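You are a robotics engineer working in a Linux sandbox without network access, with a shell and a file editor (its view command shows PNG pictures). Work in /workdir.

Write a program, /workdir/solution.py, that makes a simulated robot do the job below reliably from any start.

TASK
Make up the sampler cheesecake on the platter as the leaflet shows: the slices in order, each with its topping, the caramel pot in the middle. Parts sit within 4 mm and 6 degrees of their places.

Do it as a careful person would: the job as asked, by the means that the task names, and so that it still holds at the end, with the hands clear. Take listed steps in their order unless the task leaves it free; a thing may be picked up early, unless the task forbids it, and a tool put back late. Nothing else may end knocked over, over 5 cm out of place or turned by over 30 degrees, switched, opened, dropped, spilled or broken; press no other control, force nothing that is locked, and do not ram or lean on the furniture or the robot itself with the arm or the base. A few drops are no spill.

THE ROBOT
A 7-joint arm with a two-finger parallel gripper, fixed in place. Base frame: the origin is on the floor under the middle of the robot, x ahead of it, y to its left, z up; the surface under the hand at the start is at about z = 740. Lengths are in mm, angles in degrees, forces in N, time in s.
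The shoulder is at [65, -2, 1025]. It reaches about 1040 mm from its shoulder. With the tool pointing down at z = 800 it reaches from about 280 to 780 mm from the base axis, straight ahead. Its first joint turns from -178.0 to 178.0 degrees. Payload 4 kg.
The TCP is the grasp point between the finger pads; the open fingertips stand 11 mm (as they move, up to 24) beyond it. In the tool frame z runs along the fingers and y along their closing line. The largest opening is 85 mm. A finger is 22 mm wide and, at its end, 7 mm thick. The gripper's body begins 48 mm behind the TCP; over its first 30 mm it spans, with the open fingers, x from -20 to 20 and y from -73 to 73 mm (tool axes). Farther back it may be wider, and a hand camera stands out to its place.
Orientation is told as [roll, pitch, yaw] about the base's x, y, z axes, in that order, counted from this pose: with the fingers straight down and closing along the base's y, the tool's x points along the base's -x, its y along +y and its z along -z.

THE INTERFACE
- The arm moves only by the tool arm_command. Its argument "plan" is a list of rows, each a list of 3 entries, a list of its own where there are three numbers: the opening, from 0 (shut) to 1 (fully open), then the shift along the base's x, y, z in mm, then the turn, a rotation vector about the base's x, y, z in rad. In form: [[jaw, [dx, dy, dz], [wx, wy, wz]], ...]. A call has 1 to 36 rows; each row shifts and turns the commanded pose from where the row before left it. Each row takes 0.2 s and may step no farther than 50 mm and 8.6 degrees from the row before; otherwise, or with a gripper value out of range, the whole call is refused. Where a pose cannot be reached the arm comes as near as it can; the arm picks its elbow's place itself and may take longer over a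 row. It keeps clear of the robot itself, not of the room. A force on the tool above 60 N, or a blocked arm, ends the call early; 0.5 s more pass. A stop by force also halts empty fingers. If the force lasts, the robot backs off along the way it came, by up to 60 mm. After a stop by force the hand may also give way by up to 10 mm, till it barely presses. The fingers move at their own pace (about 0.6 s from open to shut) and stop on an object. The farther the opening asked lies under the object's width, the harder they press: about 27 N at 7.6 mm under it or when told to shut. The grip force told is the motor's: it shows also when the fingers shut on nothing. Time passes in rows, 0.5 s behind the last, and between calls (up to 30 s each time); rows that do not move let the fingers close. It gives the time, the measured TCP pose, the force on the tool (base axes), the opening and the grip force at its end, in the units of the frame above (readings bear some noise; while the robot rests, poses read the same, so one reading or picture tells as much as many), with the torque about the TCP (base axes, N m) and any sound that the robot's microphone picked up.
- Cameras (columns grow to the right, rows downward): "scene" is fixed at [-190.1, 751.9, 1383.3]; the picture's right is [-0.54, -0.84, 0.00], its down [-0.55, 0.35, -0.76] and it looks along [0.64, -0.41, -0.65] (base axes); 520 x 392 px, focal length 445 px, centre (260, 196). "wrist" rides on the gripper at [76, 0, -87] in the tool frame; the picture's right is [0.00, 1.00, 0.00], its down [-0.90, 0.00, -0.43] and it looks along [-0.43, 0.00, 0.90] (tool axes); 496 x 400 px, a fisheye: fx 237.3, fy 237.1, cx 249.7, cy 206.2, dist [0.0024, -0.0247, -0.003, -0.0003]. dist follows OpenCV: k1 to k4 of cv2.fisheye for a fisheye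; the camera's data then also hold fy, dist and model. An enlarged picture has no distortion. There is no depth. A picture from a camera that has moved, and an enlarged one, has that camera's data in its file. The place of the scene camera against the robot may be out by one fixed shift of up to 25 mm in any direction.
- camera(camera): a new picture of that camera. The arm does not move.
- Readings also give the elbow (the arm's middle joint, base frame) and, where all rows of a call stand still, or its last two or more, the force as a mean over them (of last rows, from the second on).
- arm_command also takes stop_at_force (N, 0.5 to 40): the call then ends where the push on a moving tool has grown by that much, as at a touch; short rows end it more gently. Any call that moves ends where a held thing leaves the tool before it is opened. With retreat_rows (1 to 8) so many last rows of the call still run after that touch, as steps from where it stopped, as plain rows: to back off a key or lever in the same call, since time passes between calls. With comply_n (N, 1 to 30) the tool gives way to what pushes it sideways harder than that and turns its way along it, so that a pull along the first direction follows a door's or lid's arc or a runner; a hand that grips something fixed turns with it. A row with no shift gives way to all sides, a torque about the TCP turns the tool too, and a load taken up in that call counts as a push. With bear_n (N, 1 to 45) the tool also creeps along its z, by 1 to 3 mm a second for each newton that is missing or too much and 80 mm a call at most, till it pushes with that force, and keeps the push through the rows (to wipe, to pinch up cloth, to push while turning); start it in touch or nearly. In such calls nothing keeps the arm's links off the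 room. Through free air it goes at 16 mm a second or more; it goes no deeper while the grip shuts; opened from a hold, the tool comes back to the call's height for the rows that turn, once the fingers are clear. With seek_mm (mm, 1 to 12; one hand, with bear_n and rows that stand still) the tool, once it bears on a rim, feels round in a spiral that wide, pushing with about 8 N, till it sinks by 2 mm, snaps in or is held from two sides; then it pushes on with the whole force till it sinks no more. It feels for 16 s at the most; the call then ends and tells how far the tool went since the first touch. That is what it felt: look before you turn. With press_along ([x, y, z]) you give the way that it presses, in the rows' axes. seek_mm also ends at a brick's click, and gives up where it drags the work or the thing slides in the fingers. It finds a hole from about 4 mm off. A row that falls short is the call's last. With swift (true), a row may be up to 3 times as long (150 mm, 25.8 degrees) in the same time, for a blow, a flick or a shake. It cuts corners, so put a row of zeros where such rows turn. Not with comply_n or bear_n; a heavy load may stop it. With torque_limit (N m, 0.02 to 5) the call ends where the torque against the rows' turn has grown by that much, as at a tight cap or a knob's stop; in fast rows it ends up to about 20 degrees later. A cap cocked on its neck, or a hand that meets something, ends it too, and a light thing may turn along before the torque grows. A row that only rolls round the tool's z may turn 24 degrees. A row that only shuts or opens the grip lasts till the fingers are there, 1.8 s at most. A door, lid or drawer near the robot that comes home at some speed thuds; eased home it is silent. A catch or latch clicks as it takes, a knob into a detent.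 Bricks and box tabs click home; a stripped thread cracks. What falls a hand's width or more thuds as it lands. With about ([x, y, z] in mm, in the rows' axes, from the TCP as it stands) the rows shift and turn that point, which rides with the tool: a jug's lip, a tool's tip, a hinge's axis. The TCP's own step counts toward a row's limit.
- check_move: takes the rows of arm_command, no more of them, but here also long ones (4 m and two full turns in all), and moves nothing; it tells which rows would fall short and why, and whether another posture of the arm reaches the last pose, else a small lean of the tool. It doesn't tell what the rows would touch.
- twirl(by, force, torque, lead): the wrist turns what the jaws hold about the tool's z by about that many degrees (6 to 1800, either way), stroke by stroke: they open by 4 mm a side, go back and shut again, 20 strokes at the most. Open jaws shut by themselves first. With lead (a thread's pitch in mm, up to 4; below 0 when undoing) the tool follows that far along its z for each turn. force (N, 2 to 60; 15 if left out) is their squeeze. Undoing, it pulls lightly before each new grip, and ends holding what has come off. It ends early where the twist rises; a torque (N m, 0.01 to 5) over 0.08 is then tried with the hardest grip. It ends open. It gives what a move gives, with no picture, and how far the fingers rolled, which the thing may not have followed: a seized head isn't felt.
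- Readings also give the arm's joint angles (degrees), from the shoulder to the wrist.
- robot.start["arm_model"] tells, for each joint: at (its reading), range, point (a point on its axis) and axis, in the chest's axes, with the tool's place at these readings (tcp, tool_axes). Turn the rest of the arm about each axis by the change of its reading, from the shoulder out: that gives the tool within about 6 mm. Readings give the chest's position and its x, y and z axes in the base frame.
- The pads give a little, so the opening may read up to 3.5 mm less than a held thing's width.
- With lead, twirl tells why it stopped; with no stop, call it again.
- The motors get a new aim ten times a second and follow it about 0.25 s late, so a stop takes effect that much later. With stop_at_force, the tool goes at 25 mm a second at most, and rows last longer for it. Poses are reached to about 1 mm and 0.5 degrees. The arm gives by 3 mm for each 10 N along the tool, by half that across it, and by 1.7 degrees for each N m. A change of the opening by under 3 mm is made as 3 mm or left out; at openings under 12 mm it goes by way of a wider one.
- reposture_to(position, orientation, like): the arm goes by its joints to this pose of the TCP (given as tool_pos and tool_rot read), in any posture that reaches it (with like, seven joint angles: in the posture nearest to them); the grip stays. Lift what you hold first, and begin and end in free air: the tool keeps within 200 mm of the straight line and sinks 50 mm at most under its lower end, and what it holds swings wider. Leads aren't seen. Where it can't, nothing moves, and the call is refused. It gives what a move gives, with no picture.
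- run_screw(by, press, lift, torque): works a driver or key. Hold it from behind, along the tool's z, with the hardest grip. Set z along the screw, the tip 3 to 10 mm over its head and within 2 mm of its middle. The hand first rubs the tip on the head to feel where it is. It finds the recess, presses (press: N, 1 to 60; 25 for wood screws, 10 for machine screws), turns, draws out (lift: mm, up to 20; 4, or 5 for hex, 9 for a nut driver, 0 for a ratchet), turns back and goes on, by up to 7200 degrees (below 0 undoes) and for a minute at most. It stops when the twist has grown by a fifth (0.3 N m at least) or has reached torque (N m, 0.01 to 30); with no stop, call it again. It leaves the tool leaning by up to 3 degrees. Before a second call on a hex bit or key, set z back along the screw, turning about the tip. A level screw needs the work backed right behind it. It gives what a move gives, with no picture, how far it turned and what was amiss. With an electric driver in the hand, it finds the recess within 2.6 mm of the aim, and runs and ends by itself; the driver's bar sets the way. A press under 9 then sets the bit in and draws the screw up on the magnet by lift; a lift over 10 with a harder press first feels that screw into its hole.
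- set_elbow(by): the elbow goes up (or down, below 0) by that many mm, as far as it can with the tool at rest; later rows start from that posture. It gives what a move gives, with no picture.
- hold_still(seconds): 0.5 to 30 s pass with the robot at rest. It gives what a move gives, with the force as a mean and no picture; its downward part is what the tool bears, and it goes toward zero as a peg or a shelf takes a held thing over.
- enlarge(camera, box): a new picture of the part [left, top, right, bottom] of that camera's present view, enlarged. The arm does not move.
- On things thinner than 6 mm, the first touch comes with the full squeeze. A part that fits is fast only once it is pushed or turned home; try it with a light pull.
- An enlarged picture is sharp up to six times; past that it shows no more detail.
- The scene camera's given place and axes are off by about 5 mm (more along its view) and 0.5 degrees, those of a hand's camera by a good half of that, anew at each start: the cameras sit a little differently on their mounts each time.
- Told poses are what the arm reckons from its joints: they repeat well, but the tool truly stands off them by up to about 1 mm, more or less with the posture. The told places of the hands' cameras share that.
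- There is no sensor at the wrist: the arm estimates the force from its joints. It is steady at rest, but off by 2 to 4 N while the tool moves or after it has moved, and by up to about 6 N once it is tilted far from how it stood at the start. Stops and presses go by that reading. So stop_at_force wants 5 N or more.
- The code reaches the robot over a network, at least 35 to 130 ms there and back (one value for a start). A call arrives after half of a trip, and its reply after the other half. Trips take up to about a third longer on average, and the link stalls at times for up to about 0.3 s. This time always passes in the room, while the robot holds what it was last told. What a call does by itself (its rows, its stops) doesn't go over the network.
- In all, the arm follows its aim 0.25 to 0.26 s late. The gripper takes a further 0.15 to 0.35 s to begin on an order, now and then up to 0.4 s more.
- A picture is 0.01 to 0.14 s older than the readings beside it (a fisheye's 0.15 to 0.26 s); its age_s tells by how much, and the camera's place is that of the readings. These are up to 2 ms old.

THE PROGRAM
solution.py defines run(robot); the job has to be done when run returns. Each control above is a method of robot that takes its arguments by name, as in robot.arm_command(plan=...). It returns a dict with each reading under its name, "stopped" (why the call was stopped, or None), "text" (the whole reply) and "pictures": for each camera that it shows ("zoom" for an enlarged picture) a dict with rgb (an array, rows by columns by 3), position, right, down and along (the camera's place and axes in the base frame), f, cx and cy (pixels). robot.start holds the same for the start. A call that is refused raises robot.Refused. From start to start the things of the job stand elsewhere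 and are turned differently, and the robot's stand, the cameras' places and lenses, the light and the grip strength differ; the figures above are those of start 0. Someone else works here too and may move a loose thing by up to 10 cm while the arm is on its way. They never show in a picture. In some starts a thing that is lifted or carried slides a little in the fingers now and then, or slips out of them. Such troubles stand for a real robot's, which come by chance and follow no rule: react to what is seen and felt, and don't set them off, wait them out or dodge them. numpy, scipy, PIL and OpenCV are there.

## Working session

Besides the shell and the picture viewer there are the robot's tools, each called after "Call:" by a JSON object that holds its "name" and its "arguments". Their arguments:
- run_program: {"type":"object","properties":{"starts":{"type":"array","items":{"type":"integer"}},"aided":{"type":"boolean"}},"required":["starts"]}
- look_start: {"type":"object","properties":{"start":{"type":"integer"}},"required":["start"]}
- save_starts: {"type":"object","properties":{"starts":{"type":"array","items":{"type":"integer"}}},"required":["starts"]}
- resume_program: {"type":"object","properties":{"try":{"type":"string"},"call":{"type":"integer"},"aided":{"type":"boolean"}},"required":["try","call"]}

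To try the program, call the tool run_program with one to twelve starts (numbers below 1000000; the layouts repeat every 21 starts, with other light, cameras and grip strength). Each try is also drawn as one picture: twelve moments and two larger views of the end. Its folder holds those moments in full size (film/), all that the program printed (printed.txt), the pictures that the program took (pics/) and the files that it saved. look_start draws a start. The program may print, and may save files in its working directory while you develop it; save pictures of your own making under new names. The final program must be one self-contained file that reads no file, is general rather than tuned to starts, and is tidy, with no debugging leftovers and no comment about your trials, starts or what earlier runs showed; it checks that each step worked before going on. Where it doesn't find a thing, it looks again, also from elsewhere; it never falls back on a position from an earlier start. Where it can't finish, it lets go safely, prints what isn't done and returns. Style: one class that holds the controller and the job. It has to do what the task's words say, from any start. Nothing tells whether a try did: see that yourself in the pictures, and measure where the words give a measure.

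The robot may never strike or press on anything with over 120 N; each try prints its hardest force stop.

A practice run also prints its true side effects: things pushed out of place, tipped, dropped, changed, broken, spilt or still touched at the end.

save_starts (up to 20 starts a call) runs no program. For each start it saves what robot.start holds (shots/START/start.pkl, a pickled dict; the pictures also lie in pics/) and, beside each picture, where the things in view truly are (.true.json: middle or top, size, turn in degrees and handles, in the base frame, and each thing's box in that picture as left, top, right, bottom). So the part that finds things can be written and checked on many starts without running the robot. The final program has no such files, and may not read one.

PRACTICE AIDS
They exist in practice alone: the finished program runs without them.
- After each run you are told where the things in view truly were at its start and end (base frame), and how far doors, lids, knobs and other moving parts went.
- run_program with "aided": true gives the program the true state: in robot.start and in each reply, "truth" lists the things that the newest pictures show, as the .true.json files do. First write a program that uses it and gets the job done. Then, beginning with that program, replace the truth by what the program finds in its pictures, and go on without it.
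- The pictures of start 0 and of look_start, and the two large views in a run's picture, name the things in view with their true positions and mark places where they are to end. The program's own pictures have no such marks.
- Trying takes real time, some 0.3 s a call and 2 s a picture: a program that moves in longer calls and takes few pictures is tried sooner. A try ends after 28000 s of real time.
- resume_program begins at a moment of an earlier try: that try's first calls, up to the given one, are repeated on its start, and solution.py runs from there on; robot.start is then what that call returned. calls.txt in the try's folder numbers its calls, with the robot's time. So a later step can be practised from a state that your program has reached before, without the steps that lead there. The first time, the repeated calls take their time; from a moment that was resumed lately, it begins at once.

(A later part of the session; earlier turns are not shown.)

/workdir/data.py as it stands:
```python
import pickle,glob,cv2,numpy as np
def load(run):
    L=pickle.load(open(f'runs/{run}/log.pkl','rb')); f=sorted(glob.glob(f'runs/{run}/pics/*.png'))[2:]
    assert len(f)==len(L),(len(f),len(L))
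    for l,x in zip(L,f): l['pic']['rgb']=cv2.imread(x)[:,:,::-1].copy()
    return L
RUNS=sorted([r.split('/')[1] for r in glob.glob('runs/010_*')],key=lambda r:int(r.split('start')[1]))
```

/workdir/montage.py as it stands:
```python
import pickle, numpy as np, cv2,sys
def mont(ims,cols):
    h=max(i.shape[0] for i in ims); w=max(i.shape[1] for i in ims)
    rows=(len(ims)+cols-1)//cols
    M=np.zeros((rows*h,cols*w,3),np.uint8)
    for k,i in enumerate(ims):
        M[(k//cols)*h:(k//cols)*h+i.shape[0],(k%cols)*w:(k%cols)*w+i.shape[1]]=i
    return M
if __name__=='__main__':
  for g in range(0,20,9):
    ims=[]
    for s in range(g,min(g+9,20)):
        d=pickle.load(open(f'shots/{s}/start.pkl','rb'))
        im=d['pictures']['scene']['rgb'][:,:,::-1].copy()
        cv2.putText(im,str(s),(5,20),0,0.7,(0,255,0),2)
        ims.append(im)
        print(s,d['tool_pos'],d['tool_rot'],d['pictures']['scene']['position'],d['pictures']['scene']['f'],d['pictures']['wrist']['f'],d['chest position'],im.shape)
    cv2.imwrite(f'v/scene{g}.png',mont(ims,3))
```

```bash
cd /workdir && cat src/b_vis.py
```

```text
# ---------------------------------------------------------------- pictures

def make_view(picture, eye, white, mount):
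    """A picture as log colours relative to white, with its camera corrected by the mount's shift and turn."""
    axes = np.array([picture["right"], picture["down"], picture["along"]], float)
    log = np.log(cv2.GaussianBlur(picture["rgb"].astype(np.float32), (0, 0), 0.9) + 4) - np.float32(white)
    centre = np.array([picture["cx"], picture["cy"]]) - 0.5
    rows, columns = np.indices(log.shape[:2])
    clear = np.hypot(columns - centre[0], rows - centre[1]) < 1.6 * picture["f"]
    return SimpleNamespace(log=log, colours=colour_masks(cv2.GaussianBlur(log, (0, 0), 1)), clear=np.uint8(clear),
                           f=picture["f"], centre=centre, eye=eye + mount[:3] @ axes,
                           axes=Rotation.from_rotvec(mount[3:]).as_matrix().T @ axes)


def project(view, points):
    local = (points - view.eye) @ view.axes.T
    return local[..., :2] / np.maximum(local[..., 2:], 1.0) * view.f + view.centre


def sample(view, points, image=None):
    """The picture's values where these points (an array of rows and columns of them) show."""
    at = np.clip(project(view, points), -9, 9999).astype(np.float32)
    if image is None:
        return cv2.remap(view.log, at, None, cv2.INTER_LINEAR, borderMode=cv2.BORDER_REPLICATE)
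    return cv2.remap(image, at, None, cv2.INTER_NEAREST)


def blank_out(view, points, margin=1.0):
    """Mark the convex body round these points as hiding what lies behind it."""
    depth = (points - view.eye) @ view.axes[2]
    if depth.min() > 5:
        hull = cv2.convexHull(np.clip(project(view, points), -9999, 9999).round().astype(np.int32))
        cv2.fillConvexPoly(view.clear, hull, 0)
        cv2.polylines(view.clear, [hull], True, 0, int(min(2 * margin * view.f / depth.mean(), 99)) + 1)


def hidden_by(view, others, target):
    """The view without what the other things may hide of the target."""
    view = SimpleNamespace(**{**vars(view), "clear": view.clear.copy()})
    limit = np.inf if target.kind == "platter" else level_distance(middle(target), view.eye)
    for other in others:
        points = placed(other, mesh(other.kind))
        points = points[level_distance(points, view.eye) < limit]
        if len(points) > 2:
            blank_out(view, points)
    return view


# ---------------------------------------------------------------- fitting shapes to edges

def slice_edges(eye):
    """Points and tangents of the edges of a slice that show from eye, in the slice's frame."""
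    plan = slice_plan()
    ahead = np.roll(plan, -1, 0)
    along = unit(ahead - plan)
    facing = np.sum(np.cross(along, UP) * unit(eye - plan - 17 * UP), axis=1)
    above = eye[2] > SLICE_HEIGHT
    parts = []
    for a, b, tangent, front in zip(plan, ahead, along, facing):
        count = int(np.linalg.norm(b - a) / 3)
        line = a + (np.arange(count)[:, None] + 0.5) / count * (b - a)
        for z, shows in ((SLICE_HEIGHT, above or front > 0), (CRUST_HEIGHT, front > 0.3),
                         (0, front > 0.1 or not above)):
            if shows:
                parts.append((line + z * UP, np.tile(tangent, (count, 1))))
    for corner in plan[facing * np.roll(facing, 1) < 0]:
        if abs(unit(eye - corner)[2]) < 0.95:
            parts.append((corner + np.linspace(4, 31, 8)[:, None] * UP, np.tile(UP, (8, 1))))
    points, tangents = map(np.vstack, zip(*parts))
    if not above:
        return points, tangents
    ray = unit(eye - points)
    at_ring = points + ray * ((RING_HEIGHT - points[:, 2]) / ray[:, 2])[:, None]
    shows = level_distance(at_ring, RING_SEAT) > RING_RADIUS + RING_TUBE + 1
    spokes = circle(1, 0, 24)
    ring, tangent = RING_SEAT * [1, 1, 0] + RING_HEIGHT * UP + RING_RADIUS * spokes, np.cross(UP, spokes)
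    tube = RING_TUBE * unit(np.cross(tangent, eye - ring))
    return np.vstack([points[shows], ring + tube, ring - tube]), np.vstack([tangents[shows], tangent, tangent])


def silhouette(kind, eye, count=48):
    """Points and tangents along the outline of a convex thing as seen from eye, in the thing's frame."""
    points = mesh(kind)
    look = unit(points.mean(0) - eye)
    across = unit(np.cross(look, [0.6, 0.8, 0.01]))
    local = (points - eye) @ np.array([across, np.cross(look, across), look]).T
    flat = (local[:, :2] / local[:, 2:] * 1000).astype(np.float32)
    order = cv2.convexHull(flat, returnPoints=False)[:, 0]
    order = np.r_[order, order[0]]
    run = np.r_[0, np.cumsum(np.linalg.norm(np.diff(flat[order], axis=0), axis=1))]
    at = np.linspace(0, run[-1], 2 * count, endpoint=False)
    loop = np.stack([np.interp(at, run, c) for c in points[order].T], axis=1)
    return loop[::2], unit(loop[1::2] - np.roll(loop[1::2], 1, 0))


def edges(thing, eye):
    """Points on the edges of a thing that show from eye, and the directions across these edges."""
    local_eye = (eye - thing.pos) @ thing.rot
    if thing.kind == "slice":
        points, tangents = slice_edges(local_eye)
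    elif thing.kind == "platter":
        points = np.vstack([circle(r, RIM_HEIGHT, 72) for r in (PLATTER_RADIUS, RIM_RADIUS)])
        tangents = unit(np.cross(UP, points))
    else:
        points, tangents = silhouette(thing.kind, local_eye)
        if thing.kind == "pot" and local_eye[2] > 60:
            height, outer = PROFILES["pot"][-1]
            filling = circle(outer - POT_WALL, CARAMEL_HEIGHT, 48)
            filling = filling[filling[:, :2] @ local_eye[:2] < 0]
            rim = np.vstack([circle(outer, height, 48), circle(outer - POT_WALL, height, 48), filling])
            points, tangents = np.vstack([points, rim]), np.vstack([tangents, unit(np.cross(UP, rim))])
    return placed(thing, points), unit(np.cross(tangents, points - local_eye)) @ thing.rot.T


def find_edges(view, thing, reach):
    """Search across the thing's edges. Gives the points, normals, offsets to the edges found, and their strength."""
    points, normals = edges(thing, view.eye)
    keep = sample(view, points[None], view.clear)[0] > 0
    points, normals = points[keep], normals[keep]
    if not len(points):
        return points, normals, np.zeros(0), np.zeros(0)
    pixel = np.linalg.norm(points.mean(0) - view.eye) / view.f
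    step = max(0.7 * pixel, reach / 12, 0.15)
    count = max(int(round(reach / step)), 2)
    offsets = np.arange(-count - 1, count + 2) * step
    lines = points[:, None] + offsets[:, None] * normals[:, None]
    aside = max(pixel, 0.4) * unit(np.cross(normals, points - view.eye))[:, None]
    colours = sum(sample(view, lines + k * aside) for k in (-1, 0, 1)) / 3
    change = colours[:, 2:] - colours[:, :-2]
    strength = np.linalg.norm(change - 0.6 * change.mean(2, keepdims=True), axis=2)
    offsets = offsets[1:-1]
    best = np.argmax(strength * np.exp(-0.5 * (offsets / reach) ** 2), axis=1)
    rows, inner = np.arange(len(points)), np.clip(best, 1, len(offsets) - 2)
    before, peak, after = (strength[rows, inner + k] for k in (-1, 0, 1))
    between = np.clip(0.5 * (before - after) / np.minimum(before - 2 * peak + after, -1e-6), -1, 1)
    return points, normals, offsets[inner] + step * between, peak / (peak + 0.04)


def edge_equations(view, thing, reach):
    """Weighted equations for a small shift and turn of the thing about its origin that meets the edges found."""
    points, normals, offsets, strength = find_edges(view, thing, reach)
    pixel = np.linalg.norm(thing.pos - view.eye) / view.f
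    weights = np.sqrt(strength / (1 + (offsets / (0.5 * reach)) ** 2)) / max(pixel, 0.3)
    return np.c_[normals, np.cross(points - thing.pos, normals)] * weights[:, None], offsets * weights


def fit(thing, views, reaches, free=(0, 1, 2, 3, 4, 5)):
    """Move a thing onto its edges in the views. Free lists what may change: shifts along and turns about x, y, z."""
    free = list(free)
    damping = np.diag([1.0, 1.0, 1.0, 150.0, 150.0, 150.0])[np.ix_(free, free)]
    for reach in reaches:
        rows, offsets = zip(*(edge_equations(view, thing, reach) for view in views))
        rows, step = np.vstack(rows)[:, free], np.zeros(6)
        step[free] = np.linalg.solve(rows.T @ rows + damping, rows.T @ np.concatenate(offsets))
        thing = posed(thing, thing.pos + step[:3], Rotation.from_rotvec(step[3:]).as_matrix() @ thing.rot)
    return thing


def agreement(thing, views):
    """The share of a thing's edges that the views bear out: near 0.7 or more where it truly is."""
    scores = []
    for view in views:
        slack = max(0.6, np.linalg.norm(thing.pos - view.eye) / view.f)
        _, _, offsets, strength = find_edges(view, thing, 3 * slack)
        scores.append(strength * np.exp(-0.5 * (offsets / slack) ** 2))
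    scores = np.concatenate(scores)
    return scores.sum() / max(len(scores), 15)


def calibration_step(views, platter, mount, reach):
    """Better values for the platter's place and the camera's mount, from views of the platter from all round."""
    prior = np.diag([0.01] * 2 + [1 / 3 ** 2] * 3 + [1 / 0.006 ** 2] * 3)
    rows, offsets = [], []
    for view in views:
        equations, offset = edge_equations(view, platter, reach)
        shifts = equations[:, :3]
        turns = equations[:, 3:] + np.cross(platter.pos - view.eye, shifts)
        rows.append(np.c_[shifts[:, :2], -shifts @ view.axes.T, -turns @ view.axes.T])
        offsets.append(offset)
    rows = np.vstack(rows)
    step = np.linalg.solve(rows.T @ rows + prior, rows.T @ np.concatenate(offsets) - prior @ np.r_[0, 0, mount])
    return posed(platter, platter.pos + [*step[:2], 0], platter.rot), mount + step[2:]
```

```bash
cd /workdir && cat src/c_map.py
```

```text
# ---------------------------------------------------------------- finding things

CELL = 2.0
LEAFLET_SLANT = 0.3                     # the least that the leaflet's stand leans back for each mm of height


def colour_masks(log):
    """Which pixels look like what. Only tints count, so that shadows and exposure matter little."""
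    red, blue = log[..., 0] - log[..., 1], log[..., 2] - log[..., 1]
    masks = {"wood": (abs(red - 0.24) < 0.11) & (abs(blue + 0.32) < 0.14) & (abs(red + blue + 0.07) < 0.085),
             "board": (abs(red + 0.1) < 0.075) & (abs(blue - 0.07) < 0.08),
             "white": (abs(red - 0.04) < 0.075) & (abs(blue + 0.065) < 0.1),
             "strawberry": (red > 0.6) & (red + blue > 0.45) & (blue < 0.4),
             "lemon": (blue < -0.7) & (red < 0.4),
             "chocolate": (red > 0.15) & (red < 0.6) & (red + blue > 0.06) & (blue < 0.05),
             "blackberry": (blue > 0.18) & (red > 0.08),
             "caramel": ((red > 0.4) & (red + blue < 0) & (blue < -0.6)) | ((red < -0.22) & (blue > 0.12))}
    return {name: mask.astype(np.uint8) for name, mask in masks.items()}


def colour_name(thing):
    return "white" if thing.kind == "meringue" else thing.flavour


def level_grid(centre, half, cell=CELL):
    x, y = np.meshgrid(*(np.arange(c - half, c + half, cell) for c in centre[:2]))
    return np.stack([x, y, np.zeros_like(x)], axis=-1)


def disc(size):
    return cv2.getStructuringElement(cv2.MORPH_ELLIPSE, (2 * int(size / CELL) + 1,) * 2)


def disc_mean(image, size):
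    return cv2.filter2D(image.astype(np.float32), -1, disc(size) / np.float32(disc(size).sum()))


def peaks(score, least, apart):
    """Cells of the highest scores, best first, no two of them nearer than apart."""
    score = score.copy()
    while score.max() > least:
        row, column = np.unravel_index(score.argmax(), score.shape)
        yield row, column
        cv2.circle(score, (int(column), int(row)), int(apart / CELL), 0, -1)


def find_platter(view, around):
    """Where the view best shows a rim of the platter's size that is lighter than its surroundings all round."""
    grid = level_grid(around, 750, 4.0) + (TABLE_Z + RIM_HEIGHT) * UP
    light = sample(view, grid).min(axis=2)
    seen = sample(view, grid, view.clear).astype(bool)
    votes = np.zeros(light.shape)
    for spoke in circle(1, 0, 48):
        inner, outer = (np.round(-spoke[1::-1] * r / 4).astype(int) for r in (89, 104))
        contrast = np.roll(light, inner, (0, 1)) - np.roll(light, outer, (0, 1))
        votes += np.clip(contrast, -0.1, 0.25) * np.roll(seen, inner, (0, 1)) * np.roll(seen, outer, (0, 1))
    return make_thing("platter", None, grid[np.unravel_index(votes.argmax(), votes.shape)] - RIM_HEIGHT * UP)


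def rib_bearing(platter, views):
    """The bearing of one of the ribs of the empty platter: the darkest of the spokes, taken eight at a time."""
    angles = np.arange(0, 360, 0.5)
    spokes = circle(1, 0, len(angles))[:, None] * np.linspace(42, 76, 18)[:, None] + platter.pos + FLOOR_HEIGHT * UP
    darkness = 0
    for view in views:
        light = sample(view, spokes).mean(axis=2)
        dip = ndimage.median_filter(light, (25, 1), mode="wrap") - light
        darkness = darkness + (np.clip(dip, 0, 0.3) * sample(view, spokes, view.clear)).mean(axis=1)
    darkness = ndimage.gaussian_filter1d(darkness.reshape(8, -1).sum(axis=0), 3, mode="wrap")
    return angles[darkness.argmax()]


def vote(views, grid, name):
    """The share of the views that see this colour at each point of the grid. Glare lies straight under a camera."""
    seen, count = 1e-3, 0
    for view in views:
        weight = sample(view, grid, view.clear) * np.where(level_distance(grid, view.eye) < 70, 0.2, 1.0)
        seen, count = seen + weight, count + weight * sample(view, grid, view.colours[name])
    return count / seen


def patches(mask, least_area):
    """The outlines of the large patches of a mask, the largest first."""
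    mask = cv2.morphologyEx(mask.astype(np.uint8), cv2.MORPH_OPEN, disc(5))
    outlines = cv2.findContours(mask, cv2.RETR_EXTERNAL, cv2.CHAIN_APPROX_NONE)[0]
    return sorted((o for o in outlines if cv2.contourArea(o) * CELL ** 2 > least_area), key=cv2.contourArea)[::-1]


def filled(shape, outline):
    return cv2.fillPoly(np.zeros(shape, np.uint8), [np.round(outline).astype(np.int32)], 1) > 0


def longest_line(points, ways):
    """Of the lines across any of these directions, the one with the most points on it: its direction and offset."""
    best = (0,)
    for way in ways:
        along = np.sort(points @ way)
        counts = np.searchsorted(along, along + 2 * CELL) - np.arange(len(along))
        if counts.max() > best[0]:
            best = counts.max(), way, along[counts.argmax()] + CELL
    return best[1:]


def map_table(views, platter):
    """The table as a grid: its heights, the room free of leaflet and cloth, what stands up from it, and the wall."""
    grid = level_grid(platter.pos, 700) + TABLE_Z * UP
    shape = grid.shape[:2]
    off_platter = level_distance(grid, platter.pos) > PLATTER_RADIUS + 8
    height, clutter = np.full(shape, TABLE_Z), [np.zeros((0, 3))]
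    for outline in patches((vote(views, grid + BOARD_HEIGHT * UP, "board") > 0.4) & off_platter, 20000):
        board = filled(shape, cv2.boxPoints(cv2.minAreaRect(outline)))
        height[board] += BOARD_HEIGHT
        clutter.append(grid[board & ~ndimage.binary_erosion(board)] + BOARD_HEIGHT * UP)

    wood = vote(views, grid, "wood") > 0.3
    outline = np.vstack(patches(wood | (height > TABLE_Z), 20000))[:, 0]
    border = grid[outline[:, 1], outline[:, 0]]
    facing = bearing(platter.pos - SHOULDER)
    back, front = longest_line(border, [heading(facing + a) for a in np.arange(-50, 50, 0.25)])
    right = np.cross(back, UP)
    top = (grid @ back > front) & (level_distance(grid, SHOULDER) < 1000)
    for side in (-right, right):
        edge = longest_line(border[(border - platter.pos) @ side > 2 * PLATTER_RADIUS], [side])[1]
        top &= grid @ side < edge

    blocked = ~top | (sum(sample(view, grid, view.clear) for view in views) == 0)
    for outline in patches((vote(views, grid, "white") > 0.5) & ~wood & top & off_platter, 8000):
        blocked |= filled(shape, cv2.convexHull(outline)) & ~wood
        foot = grid[outline[::5, 0, 1], outline[::5, 0, 0]]
        clutter += [foot + z * (UP + LEAFLET_SLANT * back) for z in range(0, 300, 15)]
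    rooms = ndimage.label(~blocked)[0]
    free = rooms == np.bincount(rooms[~blocked]).argmax()
    return SimpleNamespace(grid=grid, height=height, room=CELL * ndimage.distance_transform_edt(free),
                           clutter=np.vstack(clutter), right=right, wall=edge)


def cells(table, points):
    at = np.clip(np.round((points - table.grid[0, 0])[..., :2] / CELL).astype(int), 0, len(table.grid) - 1)
    return at[..., 1], at[..., 0]


def candidates(views, table, kinds, height, size):
    """Things of these kinds and flavours where the views see patches of their colours; the clearest first."""
    found = []
    for kind, flavour in kinds:
        share = vote(views, table.grid + height * UP, colour_name(make_thing(kind, flavour, UP)))
        score = (disc_mean(share, size) - disc_mean(share, 2.5 * size)) * (table.room > 5)
        rank = 0.5 if flavour == "chocolate" else 1.0  # a washed-out red looks brown
        for cell in peaks(score, 0.4 if kind == "meringue" else 0.2, 2.2 * size):
            found.append((rank * score[cell], make_thing(kind, flavour, [*table.grid[cell][:2], table.height[cell]])))
    kept = []
    for _, thing in sorted(found, key=lambda pair: -pair[0]):
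        if all(level_distance(thing.pos, other.pos) > 1.8 * size for other in kept):
            kept.append(thing)
    return kept


def showing(thing, views):
    """The views that show most of a thing."""
    return [view for view in views if sample(view, placed(thing, mesh(thing.kind))[None], view.clear).mean() > 0.5]


def best_fit(guesses, views, reaches, free=range(6), score=agreement):
    return max((fit(guess, views, reaches, free) for guess in guesses), key=lambda thing: score(thing, views))


def turned(thing, rot):
    """The thing with another rotation, but the same middle."""
    other = posed(thing, thing.pos, rot)
    return posed(thing, thing.pos + middle(thing) - middle(other), rot)


def likeness(thing, views):
    """Agreement, if each view may be a little out of line with the others."""
    return np.mean([agreement(fit(thing, [view], (1.5, 1), (0, 1, 2)), [view]) for view in views])


def find_slice_pose(guess, views):
    """Fit a slice of which only the place is known: flat or tilted first, then lying on another face."""
    spins = [turn(UP, a) for a in range(0, 360, 30)]
    flat = best_fit([turned(guess, spin) for spin in spins], views, (10, 10, 8, 6, 4, 3, 2), (0, 1, 2, 5))
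    leans = [np.eye(3)] + [turn(heading(a), 17) for a in range(0, 360, 60)]
    found = best_fit([turned(flat, lean @ flat.rot) for lean in leans], views, (7, 6, 5, 4, 3, 2, 1.5))
    if agreement(found, views) < 0.5:
        faces = [swing(down, -UP) for down in (heading(112.5), heading(-112.5), heading(0), heading(180))]
        rests = [spin @ face for spin in spins for face in faces + [turn(heading(0), 180)]]
        found = best_fit([found] + [turned(guess, rest) for rest in rests], views, (10, 8, 7, 6, 5, 4, 3, 2, 1.5))
    return found


def find_round_pose(guess, views, size):
    """Fit an upright round thing that stands within about size of the guess."""
    shifts = np.vstack([np.zeros(3), circle(0.5 * size, 0, 6)])
    guesses = [posed(guess, guess.pos + shift, np.eye(3)) for shift in shifts]
    return fit(best_fit(guesses, views, (0.5 * size, 0.4 * size, 3, 2), (0, 1)), views, (3, 2, 1.5), (0, 1, 2))


def find_topping_pose(guess, views, support):
    """Fit a topping in whichever way it stands or lies; support(points) tells how high the surface under it is."""
    def score(thing, _):
        points = placed(thing, mesh(thing.kind))
        gap = (points[:, 2] - support(points)).min() + 0.5
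        return likeness(thing, views) - 0.02 * np.clip(abs(gap) - 1, 0, 5) + 0.02 * (tilt(thing) < 12)

    rough = fit(guess, views, (6, 5, 4, 3), (0, 1, 2))
    poses = [turn(heading(a), lean) for lean, count in ((0, 1), (50, 4), (97, 10), (140, 6), (180, 1))
             for a in np.arange(count) * 360 / count]
    return best_fit([turned(rough, rot) for rot in poses], views, (3, 3, 2, 2, 1.5, 1.5), score=score)


def colour_share(thing, views):
    """How much of the thing shows its colour, in the view that shows it best."""
    points = mesh(thing.kind)
    inside = placed(thing, points.mean(axis=0) + 0.6 * (points - points.mean(axis=0)))[None]
    return max(sample(view, inside, view.colours[colour_name(thing)] & view.clear).mean() for view in views)
```

```bash
cd /workdir && cat dev.py && cat t8.py && cat solution.py && ls runs && cat tr.py
```

```text
import sys,pickle,glob,time
sys.path.insert(0,'/workdir')
import numpy as np
np.set_printoptions(precision=2,suppress=True,linewidth=170)
for f in sorted(glob.glob('/workdir/src/[a-y]_*.py')): exec(compile(open(f).read(),f,'exec'))
from montage import mont
from data import load,RUNS
def rgb_of(v,g=.7):
    im=np.exp(v.log); return np.ascontiguousarray((255*np.clip(im/np.percentile(im,99.5),0,1)**g).astype('u1')[:,:,::-1])
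def draw(v,things,col=(0,255,0),mask=True,g=.7):
    im=rgb_of(v,g)
    if mask:
        cs,_=cv2.findContours(1-v.clear,cv2.RETR_LIST,cv2.CHAIN_APPROX_NONE); cv2.drawContours(im,cs,-1,(255,128,0),1)
    for t in things:
        for u in project(v,edges(t,v.eye)[0]):
            if abs(u).max()<2000: cv2.circle(im,(int(u[0]*16),int(u[1]*16)),14,col,-1,cv2.LINE_AA,4)
    return im
def oldview(l,mount=np.zeros(6),white=np.zeros(3)):
    v=make_view(l['pic'],l['p']+l['R']@CAMERA_PLACE,white,mount)
    for c in box_corners(hand_boxes(l['w'])[:9]): blank_out(v,c@l['R'].T+l['p'])
    return v
from dev import *
M=pickle.load(open('mounts.pkl','rb')); ims=[]
for run in RUNS:
    L=load(run); v=oldview(L[0],M[run]); p=find_platter(v,v.eye); p=fit(p,[v],(6,4,3,2),(0,1))
    c=np.median(sample(v,(placed(p,circle(106,0,100)))[None])[0],0); white=c-np.array([.21,0,-.26])+.62
    t0=time.time()
    vs=[oldview(l,M[run],white) for l in L if l['tag']=='survey']
    T=map_table(vs,p); t1=time.time()
    truth={(t['name'],round(t['centre'][0]/3),round(t['centre'][1]/3)):t for l in L[::-1] for t in l['truth']}.values()
    def rep(th,s):
        t=min(truth,key=lambda t:np.linalg.norm(middle(th)-t['centre'])+1000*('board' in t['name'])); d=middle(th)-t['centre']
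        ok=(th.flavour in t['name'] if th.kind in('slice','pot') else th.kind==t['name']) and np.linalg.norm(d)<(3 if th.kind in('slice','pot') else 5) and (th.kind!='slice' or (abs(wrap(bearing(th.rot[:,0])-t['yaw']))<3 and abs(tilt(th)-t['tilt'])<4))
        return '%.2f'%s if ok else f"[{th.kind[:3]}{th.flavour[:2]} {np.linalg.norm(d):.0f} {s:.2f}]"
    for v in vs: blank_out(v,placed(p,mesh('platter')),3)
    def seeing(th): return [v for v in vs if sample(v,placed(th,mesh(th.kind))[None],v.clear).mean()>.5]
    out=[];found=[]
    for c in candidates(vs,T,[('slice',f) for f in FLAVOURS]+[('pot','caramel')],35,24):
        w=showing(c,vs) or vs; f=find_slice_pose(c,w) if c.kind=='slice' else find_round_pose(c,w,16); out.append(rep(f,agreement(f,w))+f'/{len(w)}'); found+=[f]*int(agreement(f,w)>.45)
    t2=time.time()
    for f in found:
        for v in vs: blank_out(v,placed(f,mesh(f.kind)),3)
    out.append('|')
    for c in candidates(vs,T,[(k,f) for f,k in TOPPINGS.items()],16,8):
        w=showing(c,vs) or vs; f=find_round_pose(c,w,8); out.append(rep(f,agreement(f,w))+f'/{len(w)}'); found.append(f)
    print(run,len(found),'%.1f %.1f %.1f'%(t1-t0,t2-t1,time.time()-t2),bearing(T.right),T.wall-p.pos@T.right,*out)
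    im=np.zeros(T.room.shape+(3,),'u1'); im[T.room>0]=(80,130,180); im[T.height>741]=(170,150,120); im[cells(T,T.clutter[T.clutter[:,2]<741])]=255
    for f in found+[p]: im[cells(T,placed(f,mesh(f.kind)))]=(0,0,255)
    ims.append(cv2.resize(im[::-1],(400,400),interpolation=cv2.INTER_AREA))
cv2.imwrite('v/a.png',mont(ims,4))
"""Make up the sampler cheesecake: find the parts with the hand camera and set them on the platter.

Lengths are in mm, angles in degrees. A thing is a namespace with a kind, a flavour and a pose (pos, rot),
whose origin is the middle of its foot; a slice's x axis runs from its narrow end to its round end.
"""
from functools import lru_cache
from itertools import product
from types import SimpleNamespace

import cv2
import numpy as np
from scipy import ndimage
from scipy.spatial.transform import Rotation

# The leaflet: flavours counter-clockwise (twice round), and the toppings in the order in which they go on.
FLAVOURS = ("strawberry", "lemon", "chocolate", "blackberry")
TOPPINGS = {"chocolate": "truffle", "strawberry": "strawberry", "blackberry": "blackberry", "lemon": "meringue"}

TABLE_Z = 740.0
BOARD_HEIGHT = 10.0
PLATTER_RADIUS, RIM_RADIUS, RIM_HEIGHT, FLOOR_HEIGHT = 96.0, 84.0, 17.0, 12.0
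SLICE_MIDDLE = 55.0                     # from the cake's centre to a slice's origin
SLICE_HEIGHT, CRUST_HEIGHT = 34.5, 8.0
RING_SEAT = np.array([5.0, 0.0, 35.0])  # where the topping stands in a slice's cream ring
RING_RADIUS, RING_TUBE, RING_HEIGHT = 14.0, 3.0, 38.3
PROFILES = {                            # (height, radius) of the round things
    "platter": ((0, 88), (RIM_HEIGHT, PLATTER_RADIUS)),
    "pot": ((0, 25), (3, 27.3), (50.5, 27.3)),
    "truffle": ((0, 8), (3, 10.1), (11, 10.5), (16.3, 9.1), (20, 5.2), (21.3, 0.5)),
    "blackberry": ((0, 7.5), (3, 10), (11, 10.5), (16, 9.5), (20, 7), (23, 3)),
    "strawberry": ((0, 8), (3, 10.1), (11, 10.5), (19, 8.3), (25, 4.5), (27, 0.5)),
    "meringue": ((0, 8), (3, 10.4), (11, 10.4), (18, 7), (26, 0.5)),
}

UP = np.array([0.0, 0.0, 1.0])
TOOL_DOWN = np.diag([-1.0, 1.0, -1.0])
SHOULDER = np.array([60.0, 0.0, 1025.0])
UPPER_ARM, FOREARM, WRIST_TO_TCP = 420.8, 314.4, 309.5
FULL_OPENING = 85.0
CAMERA_PLACE = np.array([76.0, 0.0, -87.0])
CAMERA_AXES = np.array([[0, 1, 0], [-0.9018, 0, -0.4322], [-0.4322, 0, 0.9018]])


# ---------------------------------------------------------------- geometry

def unit(v):
    return v / np.maximum(np.linalg.norm(v, axis=-1, keepdims=True), 1e-9)


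def turn(axis, degrees):
    return Rotation.from_rotvec(np.radians(degrees) * unit(np.asarray(axis, float))).as_matrix()


def heading(degrees):
    return np.array([np.cos(np.radians(degrees)), np.sin(np.radians(degrees)), 0.0])


def bearing(v):
    return np.degrees(np.arctan2(v[1], v[0]))


def wrap(degrees, period=360.0):
    return (degrees + period / 2) % period - period / 2


def angle_between(a, b):
    return np.degrees(np.arccos(np.clip(unit(a) @ unit(b), -1, 1)))


def swing(a, b):
    """The least rotation that takes direction a to direction b."""
    return turn(np.cross(a, b), angle_between(a, b))


def level_distance(a, b):
    return np.linalg.norm((a - b)[..., :2], axis=-1)


def circle(radius, height, count):
    a = np.linspace(0, 2 * np.pi, count, endpoint=False)
    return np.c_[radius * np.cos(a), radius * np.sin(a), np.full(count, height)]


def make_thing(kind, flavour, pos, rot=np.eye(3)):
    return SimpleNamespace(kind=kind, flavour=flavour, pos=np.array(pos, float), rot=np.array(rot, float))


def posed(thing, pos, rot):
    return make_thing(thing.kind, thing.flavour, pos, rot)


def placed(thing, points):
    """Points of a thing's own frame, in the frame that it stands in."""
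    return points @ thing.rot.T + thing.pos


def tilt(thing):
    return angle_between(thing.rot[:, 2], UP)


def is_topping(thing):
    return thing.kind in TOPPINGS.values()


@lru_cache
def slice_plan():
    """The corners of a slice's foot, counter-clockwise."""
    arc = [80 * heading(a) for a in np.linspace(-21.25, 21.25, 7)]
    return np.array([[30, -10.6, 0], *arc, [30, 10.6, 0]]) - [SLICE_MIDDLE, 0, 0]


@lru_cache
def mesh(kind):
    """Points on a thing's surface, dense enough to stand for it when clearances are checked."""
    if kind == "slice":
        plan = slice_plan()
        rim = np.vstack([np.linspace(a, b, int(np.linalg.norm(b - a) / 5) + 1, endpoint=False)
                         for a, b in zip(plan, np.roll(plan, -1, 0))])
        walls = [rim + z * UP for z in np.linspace(0, SLICE_HEIGHT, 5)]
        return np.vstack(walls + [circle(RING_RADIUS + 1, RING_HEIGHT + RING_TUBE, 16) + RING_SEAT * [1, 1, 0]])
    return np.vstack([circle(r, z, 72 if r > 50 else 24) for z, r in PROFILES[kind]])


def middle(thing):
    points = mesh(thing.kind)
    return placed(thing, (points.min(0) + points.max(0)) / 2)


def lowest(thing):
    return placed(thing, mesh(thing.kind))[:, 2].min()


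def radius(thing):
    return np.linalg.norm(placed(thing, mesh(thing.kind)) - middle(thing), axis=1).max()


def fingertip(opening):
    """How far the fingertips stand beyond the TCP; they swing on a four-bar link."""
    return np.sqrt(57.5 ** 2 - (opening / 2 - 5.5) ** 2) - 33


def hand_boxes(opening):
    """Boxes (low corner, high corner) in the tool frame that enclose pads, links, body, camera and wrist."""
    tip, half = fingertip(opening), opening / 2
    finger = np.array([[[-11, half, tip - 38], [11, half + 7, tip]],
                       [[-8, half, tip - 38], [8, half + 14, tip - 19]],
                       [[-14, half, tip - 60], [14, half + 24, tip - 38]],
                       [[-20, half - 5, -78], [20, max(half + 32, 64), tip - 52]]])
    other = np.sort(finger * [1, -1, 1], axis=1)
    rest = [[[-20, -45, -78], [20, 45, -48]],
            [[-48, -48, -360], [48, 48, -78]],
            [[40, -48, -150], [100, 48, -78]]]
    return np.concatenate([finger, other, rest])


def box_corners(boxes):
    return np.stack([boxes[:, [i, j, k], [0, 1, 2]] for i, j, k in product((0, 1), repeat=3)], axis=1)


def within_reach(pos, rot):
    """Whether the arm, with its elbow up, holds this tool pose with some room left in every joint."""
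    x, _, z = rot.T
    arm = pos - WRIST_TO_TCP * z - SHOULDER
    span, out = np.linalg.norm(arm), np.hypot(*arm[:2])
    if not 290 < span < 724 or out < 130:
        return False
    side = unit(np.cross(arm, UP))
    bend = np.degrees(np.arccos((FOREARM ** 2 + span ** 2 - UPPER_ARM ** 2) / (2 * FOREARM * span)))
    forearm = turn(side, -bend) @ unit(arm)
    flex = np.cross(z, forearm)
    roll = angle_between(np.cross(flex, z), x)
    return 12 < angle_between(forearm, z) < 112 and angle_between(flex, side) < 100 and roll < 158


# ---------------------------------------------------------------- pictures

def make_view(picture, white, mount):
    """A picture as log colours relative to white, with its camera corrected by the mount's shift and turn."""
    axes = np.array([picture["right"], picture["down"], picture["along"]], float)
    rgb = cv2.GaussianBlur(picture["rgb"].astype(np.float32), (0, 0), 0.9)
    return SimpleNamespace(log=np.log(rgb + 4) - np.float32(white), f=picture["f"],
                           centre=np.array([picture["cx"], picture["cy"]]) - 0.5,
                           eye=np.array(picture["position"]) + mount[:3] @ axes,
                           axes=Rotation.from_rotvec(mount[3:]).as_matrix().T @ axes,
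                           clear=np.ones(rgb.shape[:2], np.uint8))


def project(view, points):
    local = (points - view.eye) @ view.axes.T
    return local[..., :2] / np.maximum(local[..., 2:], 1.0) * view.f + view.centre


def sample(view, points, image=None):
    """The picture's values where these points (an array of rows and columns of them) show."""
    at = np.clip(project(view, points), -9, 9999).astype(np.float32)
    if image is None:
        return cv2.remap(view.log, at, None, cv2.INTER_LINEAR, borderMode=cv2.BORDER_REPLICATE)
    return cv2.remap(image, at, None, cv2.INTER_NEAREST)


def blank_out(view, points, margin=1.0):
    """Mark the convex body round these points as hiding what lies behind it."""
    depth = (points - view.eye) @ view.axes[2]
    if depth.min() > 5:
        hull = cv2.convexHull(np.clip(project(view, points), -9999, 9999).round().astype(np.int32))
        cv2.fillConvexPoly(view.clear, hull, 0)
        cv2.polylines(view.clear, [hull], True, 0, int(min(2 * margin * view.f / depth.mean(), 99)) + 1)


def chroma(log):
    """Redness, blueness and brightness of log colours."""
    return log[..., 0] - log[..., 1], log[..., 2] - log[..., 1], log.mean(-1)


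# ---------------------------------------------------------------- fitting shapes to edges

def slice_edges(eye):
    """Points and tangents of the edges of a slice that show from eye, in the slice's frame."""
    plan = slice_plan()
    ahead = np.roll(plan, -1, 0)
    along = unit(ahead - plan)
    facing = np.sum(np.cross(along, UP) * unit(eye - plan - 17 * UP), axis=1)
    above = eye[2] > SLICE_HEIGHT
    parts = []
    for a, b, tangent, front in zip(plan, ahead, along, facing):
        count = int(np.linalg.norm(b - a) / 3)
        line = a + (np.arange(count)[:, None] + 0.5) / count * (b - a)
        for z, shows in ((SLICE_HEIGHT, above or front > 0), (CRUST_HEIGHT, front > 0.3),
                         (0, front > 0.1 or not above)):
            if shows:
                parts.append((line + z * UP, np.tile(tangent, (count, 1))))
    for corner in plan[facing * np.roll(facing, 1) < 0]:
        if abs(unit(eye - corner)[2]) < 0.95:
            parts.append((corner + np.linspace(4, 31, 8)[:, None] * UP, np.tile(UP, (8, 1))))
    points, tangents = map(np.vstack, zip(*parts))
    if not above:
        return points, tangents
    ray = unit(eye - points)
    at_ring = points + ray * ((RING_HEIGHT - points[:, 2]) / ray[:, 2])[:, None]
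    shows = level_distance(at_ring, RING_SEAT) > RING_RADIUS + RING_TUBE + 1
    spokes = circle(1, 0, 24)
    ring, tangent = RING_SEAT * [1, 1, 0] + RING_HEIGHT * UP + RING_RADIUS * spokes, np.cross(UP, spokes)
    tube = RING_TUBE * unit(np.cross(tangent, eye - ring))
    return np.vstack([points[shows], ring + tube, ring - tube]), np.vstack([tangents[shows], tangent, tangent])


def silhouette(kind, eye, count=48):
    """Points and tangents along the outline of a convex thing as seen from eye, in the thing's frame."""
    points = mesh(kind)
    look = unit(points.mean(0) - eye)
    across = unit(np.cross(look, [0.6, 0.8, 0.01]))
    local = (points - eye) @ np.array([across, np.cross(look, across), look]).T
    flat = (local[:, :2] / local[:, 2:] * 1000).astype(np.float32)
    order = cv2.convexHull(flat, returnPoints=False)[:, 0]
    order = np.r_[order, order[0]]
    run = np.r_[0, np.cumsum(np.linalg.norm(np.diff(flat[order], axis=0), axis=1))]
    at = np.linspace(0, run[-1], 2 * count, endpoint=False)
    loop = np.stack([np.interp(at, run, c) for c in points[order].T], axis=1)
    return loop[::2], unit(loop[1::2] - np.roll(loop[1::2], 1, 0))


def edges(thing, eye):
    """Points on the edges of a thing that show from eye, and the directions across these edges."""
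    local_eye = (eye - thing.pos) @ thing.rot
    if thing.kind == "slice":
        points, tangents = slice_edges(local_eye)
    elif thing.kind == "platter":
        points = np.vstack([circle(r, RIM_HEIGHT, 72) for r in (PLATTER_RADIUS, RIM_RADIUS)])
        tangents = unit(np.cross(UP, points))
    else:
        points, tangents = silhouette(thing.kind, local_eye)
        if thing.kind == "pot" and local_eye[2] > 60:
            rim = circle(PROFILES["pot"][-1][1], PROFILES["pot"][-1][0], 48)
            points, tangents = np.vstack([points, rim]), np.vstack([tangents, unit(np.cross(UP, rim))])
    return placed(thing, points), unit(np.cross(tangents, points - local_eye)) @ thing.rot.T


def find_edges(view, thing, reach):
    """Search across the thing's edges. Gives the points, normals, offsets to the edges found, and their strength."""
    points, normals = edges(thing, view.eye)
    keep = sample(view, points[None], view.clear)[0] > 0
    points, normals = points[keep], normals[keep]
    if not len(points):
        return points, normals, np.zeros(0), np.zeros(0)
    pixel = np.linalg.norm(points.mean(0) - view.eye) / view.f
    step = max(0.7 * pixel, reach / 12, 0.15)
    count = max(int(round(reach / step)), 2)
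    offsets = np.arange(-count - 1, count + 2) * step
    lines = points[:, None] + offsets[:, None] * normals[:, None]
    aside = max(pixel, 0.4) * unit(np.cross(normals, points - view.eye))[:, None]
    colours = sum(sample(view, lines + k * aside) for k in (-1, 0, 1)) / 3
    change = colours[:, 2:] - colours[:, :-2]
    strength = np.linalg.norm(change - 0.6 * change.mean(2, keepdims=True), axis=2)
    offsets = offsets[1:-1]
    best = np.argmax(strength * np.exp(-0.5 * (offsets / reach) ** 2), axis=1)
    rows, inner = np.arange(len(points)), np.clip(best, 1, len(offsets) - 2)
    before, peak, after = (strength[rows, inner + k] for k in (-1, 0, 1))
    between = np.clip(0.5 * (before - after) / np.minimum(before - 2 * peak + after, -1e-6), -1, 1)
    return points, normals, offsets[inner] + step * between, peak / (peak + 0.04)


def edge_equations(view, thing, reach):
    """Weighted equations for a small shift and turn of the thing about its origin that meets the edges found."""
    points, normals, offsets, strength = find_edges(view, thing, reach)
    pixel = np.linalg.norm(thing.pos - view.eye) / view.f
    weights = np.sqrt(strength / (1 + (offsets / (0.5 * reach)) ** 2)) / max(pixel, 0.3)
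    return np.c_[normals, np.cross(points - thing.pos, normals)] * weights[:, None], offsets * weights


def fit(thing, views, reaches, free=(0, 1, 2, 3, 4, 5)):
    """Move a thing onto its edges in the views. Free lists what may change: shifts along and turns about x, y, z."""
    free = list(free)
    damping = np.diag([1.0, 1.0, 1.0, 150.0, 150.0, 150.0])[np.ix_(free, free)]
    for reach in reaches:
        rows, offsets = zip(*(edge_equations(view, thing, reach) for view in views))
        rows, step = np.vstack(rows)[:, free], np.zeros(6)
        step[free] = np.linalg.solve(rows.T @ rows + damping, rows.T @ np.concatenate(offsets))
        thing = posed(thing, thing.pos + step[:3], Rotation.from_rotvec(step[3:]).as_matrix() @ thing.rot)
    return thing


def agreement(thing, views):
    """The share of a thing's edges that the views bear out: near 0.7 or more where it truly is."""
    scores = []
    for view in views:
        slack = max(0.6, np.linalg.norm(thing.pos - view.eye) / view.f)
        _, _, offsets, strength = find_edges(view, thing, 3 * slack)
        scores.append(strength * np.exp(-0.5 * (offsets / slack) ** 2))
    scores = np.concatenate(scores)
    return scores.sum() / max(len(scores), 15)

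import pickle
np.set_printoptions(precision=2,suppress=True,linewidth=170)
class P:
    def __init__(s,robot): s.robot=robot; s.read(robot.start); s.jaw=1.; s.log=[]
    def read(s,r):
        s.r=r; s.p=np.array(r['tool_pos']); s.R=Rotation.from_euler('xyz',r['tool_rot'],degrees=True).as_matrix()@TOOL_DOWN
    def go(s,p,R,step=40,still=2):
        d=p-s.p; w=Rotation.from_matrix(R@s.R.T).as_rotvec(); n=int(max(1,np.ceil(np.linalg.norm(d)/step),np.ceil(np.degrees(np.linalg.norm(w))/8)))
        s.read(s.robot.arm_command(plan=[[s.jaw,list(d/n),list(w/n)]]*n+[[s.jaw,[0,0,0],[0,0,0]]]*still))
        return np.r_[s.p-p,np.degrees(Rotation.from_matrix(s.R@R.T).as_rotvec())]
    def zoom(s,X,rad,tag=''):
        v=CAMERA_AXES@((X-s.p)@s.R-CAMERA_PLACE); d=np.linalg.norm(v)
        u=unit(v[:2])*np.arccos(v[2]/d)*237.3+[249.7,206.2]; h=max(40,237.3*rad/d)
        r=s.robot.enlarge(camera='wrist',box=[int(b) for b in np.clip([u[0]-h,u[1]-h,u[0]+h,u[1]+h],0,[496,400,496,400])])
        p=r['pictures']['zoom']; s.log.append(dict(tag=tag,pic={k:v for k,v in p.items() if k!='rgb'},p=s.p,R=s.R,w=s.r["width"],X=X)); return p
def run(robot):
    s=P(robot)
    pl=np.array([t for t in robot.start['truth'] if 'platter' in t['name']][0]['centre']); az=bearing(pl-SHOULDER)
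    R=turn(UP,az+180)@TOOL_DOWN
    s.go(s.p*[1,1,0]+[0,0,1100],s.R)
    s.read(robot.reposture_to(position=[*map(float,pl[:2]),1000.],orientation=[0,0,float(wrap(az+180))],like=[az,0,0,90,0,60,0]))
    t=[t for t in robot.start['truth'] if 'blackberry cheese' in t['name'] and t['tilt']==0][0]; X=np.array(t['centre']); a=bearing(X-SHOULDER)
    th=make_thing('slice',None,X-[0,0,21],turn(UP,t['yaw']))
    for off in ((-20,-130),(-120,0),(-20,130)):
        R=turn(UP,a+180)@TOOL_DOWN; p=X*[1,1,0]+turn(UP,a)@[*off,900]
        print('go',s.go(p,R,still=0),s.r['joint angles'])
        for k in range(4):
            t0=s.r['time']; pic=s.zoom(X,48); v=make_view(pic,np.zeros(3),np.zeros(6)); f=fit(th,[v],(8,8,6,4,3,2,1.5,1,.7,.7),(0,1,5))
            print(s.r['time'],s.p-p,(v.eye-s.p)@s.R,f.pos-th.pos,'%.2f'%agreement(f,[v]))
            s.read(robot.hold_still(seconds=.5))
    for yaw,dz in ((0,0),(0,-40),(0,-20),(0,30),(90,0),(90,-30),(-90,0),(-90,-30)):
        R=turn(UP,az+180+yaw)@TOOL_DOWN; p=pl*[1,1,0]+[30,0,880+dz]
        print(yaw,dz,*[s.go(p,R,step=15,still=1) for k in range(4)],sep='\n   '); print(s.r['joint angles'],s.r['contact_force'])
    print(robot.start['arm_model']); print(s.r['text'])
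003_start5
004_start5
005_start0
006_start0
007_start0
008_start0
010_start0
010_start10
010_start11
010_start13
010_start15
010_start16
010_start3
010_start7
011_start7
012_start7
import json,sys
def truth(s):
    T={}
    for c in ('scene','wrist'):
        for t in json.load(open(f'shots/{s}/pics/000_{c}.true.json'))['things']:
            T[(t['name'],tuple(t['centre']))]=t
    return list(T.values())
if __name__=='__main__':
  import numpy as np
  for s in map(int,sys.argv[1:]):
    print('---',s)
    for t in sorted(truth(s),key=lambda t:t['name']):
        print(t['name'][:22].ljust(22),t['centre'],'r=%d'%np.hypot(*t['centre'][:2]),t['size'],t['yaw'],t['tilt'],t['foot_top_z'],{k:v for k,v in t.items() if k not in('name','centre','size','yaw','tilt','foot_top_z','box')} or '')
```

View /workdir/start0/pics/000_scene.png

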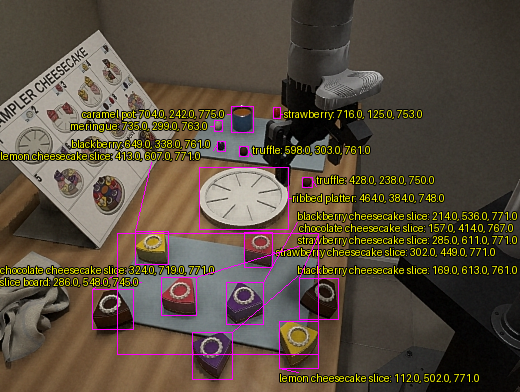

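```bash
cd /workdir && cat collect1.py | head -70 && cat t2.py && cat data.py && cat lay.py
```

```text
import numpy as np, cv2, time, pickle
from scipy.spatial.transform import Rotation as Rot
R0=np.diag([-1.,1,-1])
def Rz(d): return Rot.from_euler('z',d,degrees=True).as_matrix()
def Ry(d): return Rot.from_euler('y',d,degrees=True).as_matrix()
def Rx(d): return Rot.from_euler('x',d,degrees=True).as_matrix()
class P:
    def __init__(s,robot):
        s.robot=robot; s.r=robot.start; s.jaw=1.0; s.log=[]; s.cp=s.p; s.cR=s.R
    @property
    def p(s): return np.array(s.r['tool_pos'],float)
    @property
    def R(s): return Rot.from_euler('xyz',s.r['tool_rot'],degrees=True).as_matrix()@R0
    def go(s,p,R=None,jaw=None,step=40,ang=8,**k):
        R=s.cR if R is None else R
        if jaw is not None: s.jaw=jaw
        d=np.array(p,float)-s.cp; w=Rot.from_matrix(R@s.cR.T).as_rotvec(); s.cp=np.array(p,float); s.cR=R
        n=int(max(1,np.ceil(np.linalg.norm(d)/step),np.ceil(np.degrees(np.linalg.norm(w))/ang)))
        t=time.time()
        rows=[[s.jaw,list(d/n),list(w/n)]]*n+[[s.jaw,[0,0,0],[0,0,0]]]*2; n+=2
        for i in range(0,n,36):
            s.r=s.robot.arm_command(plan=rows[i:i+36],**k)
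        if s.r['stopped'] or np.linalg.norm(s.p-s.cp)>4: s.cp=s.p; s.cR=s.R
        if np.linalg.norm(s.p-p)>4 or s.r['stopped']: print('go',np.round(p,1),'err',np.round(s.p-p,1),'%.2f'%np.degrees(Rot.from_matrix(R@s.R.T).magnitude()),'q',s.r['joint angles'],'F',s.r['contact_force'],'w',s.r['width'],s.r['grip_force'],s.r['stopped'],'t',s.r['time'],s.r.get('sound',''))
    def pic(s,box=None,tag=''):
        t=time.time()
        r=s.robot.camera(camera='wrist') if box is None else s.robot.enlarge(camera='wrist',box=[int(b) for b in box])
        p=r['pictures']['wrist' if box is None else 'zoom']
        s.log.append(dict(tag=tag,box=box,pic={k:v for k,v in p.items() if k!='rgb'},p=s.p,R=s.R,truth=r.get('truth'),w=s.r['width']))
        return p
    def save(s): pickle.dump(s.log,open('log.pkl','wb'))
    def wait(s,t=.5):
        s.r=s.robot.hold_still(seconds=t)
    def zoom(s,X,rad,tag=''):
        c=np.array([76,0,-87.]); al=np.array([-.4322,0,.9018]); dn=np.array([-.9018,0,-.4322]); rt=np.array([0,1.,0])
        v=s.R.T@(np.array(X)-s.p)-c; v=np.array([v@rt,v@dn,v@al]); d=np.linalg.norm(v)
        th=np.arccos(v[2]/d); u=v[:2]/np.linalg.norm(v[:2])*th*237.3+[249.7,206.2]; h=max(40,237.3*rad/d)
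        return s.pic(np.clip([u[0]-h,u[1]-h,u[0]+h,u[1]+h],0,[496,400,496,400]),tag)
    def look(s,X,yaw,lean,dist,rad,tag='',off=0):
        R=Rz(yaw)@Ry(-lean)@R0
        a=np.radians(25.6+off)
        p=np.array(X)-R@(np.array([76,0,-87.])+dist*np.array([-np.sin(a),0,np.cos(a)]))
        s.go(p,R); s.wait(1); return s.zoom(X,rad,tag)
    def pose(s,p,R,like):
        e=Rot.from_matrix(R@R0).as_euler('xyz',degrees=True)
        s.r=s.robot.reposture_to(position=list(map(float,p)),orientation=list(e),like=like); s.cp=np.array(p,float); s.cR=R
        print('repost',np.round(s.p-p,1),s.r['joint angles'],s.r['time'],s.r['stopped'])
def run(robot):
    s=P(robot)
    pl=np.array([t for t in robot.start['truth'] if 'platter' in t['name']][0]['centre'])
    az=np.degrees(np.arctan2(pl[1],pl[0]-60)); F=Rz(az)
    def station(cam,az):
        R=Rz(az+180)@Ry(25)@R0
        return cam-R@[76,0,-87],R
    s.go(s.p*[1,1,0]+[0,0,1100],jaw=0)
    s.pose(*station(pl*[1,1,0]+F@[-70,0,1150],az),[az,0,0,90,0,60,0])
    s.go(s.cp); s.pic([125,80,375,330],'first')
    things={}
    for a,b in ((-150,105),(-150,315),(50,315),(50,105),(50,-105),(50,-315),(-150,-315),(-150,-105)):
        s.go(*station(pl*[1,1,0]+F@[a,b,1150],az)); s.pic([130,70,370,310],'survey')
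        for t in s.log[-1]['truth']: things[(t['name'],round(t['centre'][0]/3),round(t['centre'][1]/3))]=t
    s.go(s.cp,jaw=1)
    for yaw,lean,dist in ((180,-20,330),(180,0,240),(90,0,240),(30,0,240),(270,0,240),(330,0,240)):
        if yaw==270: s.go(s.cp,Rz(az+180)@R0)
        s.look(pl,az+yaw,lean,dist,105,'platter')
    s.go([*pl[:2],830],Rz(az+180)@R0); s.pic([125,150,375,400],'fingers')
    s.go([*pl[:2],790],jaw=.3); s.go([*pl[:2],772.5],step=6); print('touch',s.p,s.r['contact_force'],s.r['width']); s.log[-1]['touch']=(s.p,s.r['contact_force'],s.r['width'])
    s.go([*pl[:2],880],jaw=0)
    T=sorted(things.values(),key=lambda t:np.arctan2(t['centre'][1],t['centre'][0]-60)); k=int(pl[0])
    for t in T:
from dev import *
def calibrate(ls,platter,freez=False):
    mount=np.zeros(6)
    prior=np.diag(np.r_[.01,.01,.01 if freez else 1e6,[1/9]*3,[1/.006**2]*3])*1.
    for reach in (7,5,3,2,1.5,1,1):
        rows=[];off=[]
        for l in ls:
            v=oldview(l,mount); A,b=edge_equations(v,platter,reach)
            n=A[:,:3]; m=A[:,3:]+np.cross(platter.pos-v.eye,n)
            rows.append(np.c_[n,-n@v.axes.T,-m@v.axes.T]); off.append(b)
        A=np.vstack(rows); b=np.concatenate(off)
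        st=np.linalg.solve(A.T@A+prior,A.T@b-prior@np.r_[0,0,0,mount])
        platter=posed(platter,platter.pos+st[:3],platter.rot); mount=mount+st[3:]
    return platter,mount,np.median(abs(b))
if __name__=='__main__':
  out={}; ims=[]
  for run in RUNS:
    L=load(run); t=[t for t in L[0]['truth'] if 'platter' in t['name']][0]
    ls=[l for l in L if l['tag']=='platter']+[L[0]]
    pl=make_thing('platter',None,[*t['centre'][:2],740])
    for fz in (True,False):
        p,m,r=calibrate(ls,pl,fz); print(run,fz,p.pos-pl.pos,m[:3],np.degrees(m[3:]),'%.3f'%r,np.array([agreement(p,[oldview(l,m)]) for l in ls]))
    out[run]=m
    l=[l for l in L if l['tag']=='fingers'][0]; v=oldview(l,m)
    # rectified on the tool plane x=11
    s=8; Y,Z=np.meshgrid(np.arange(36,60,1/s),np.arange(20,-35,-1/s))
    for sg in (-1,1):
        X=np.stack([0*Y+11,sg*Y,Z],-1)@l['R'].T+l['p']; im=sample(v,X); im=np.exp(im); im=(255*np.clip(im/120,0,1)**.6).astype('u1')[:,:,::-1].copy()
        cv2.rectangle(im,(int(6.5*s),int(9*s)),(int(13.5*s),int(46.5*s)),(0,255,0),1); ims.append(im)
  pickle.dump(out,open('mounts.pkl','wb')); cv2.imwrite('v/a.png',mont(ims,8))
import pickle,glob,cv2,numpy as np
def load(run):
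    L=pickle.load(open(f'runs/{run}/log.pkl','rb')); f=sorted(glob.glob(f'runs/{run}/pics/*.png'))[2:]
    assert len(f)==len(L),(len(f),len(L))
    for l,x in zip(L,f): l['pic']['rgb']=cv2.imread(x)[:,:,::-1].copy()
    return L
RUNS=sorted([r.split('/')[1] for r in glob.glob('runs/010_*')],key=lambda r:int(r.split('start')[1]))
from tr import truth
import numpy as np
for s in range(21):
    T=truth(s)+truth(s+21 if s+21<40 else s); T=list({(t['name'],round(t['centre'][0]/9),round(t['centre'][1]/9)):t for t in T}.values())
    pl=[t for t in T if 'platter' in t['name']]; bd=[t for t in T if 'board' in t['name']]
    out=[f"{t['name'][:6]}{'S' if 'slice' in t['name'] else ''}:{t['tilt']}@r{np.hypot(t['centre'][0]-60,t['centre'][1]):.0f}" for t in T if t['tilt']>3 and 'cloth' not in t['name']]
    print(s,pl[0]['centre'],pl[0]['yaw'],[(b['yaw']) for b in bd],len(T),out)
```

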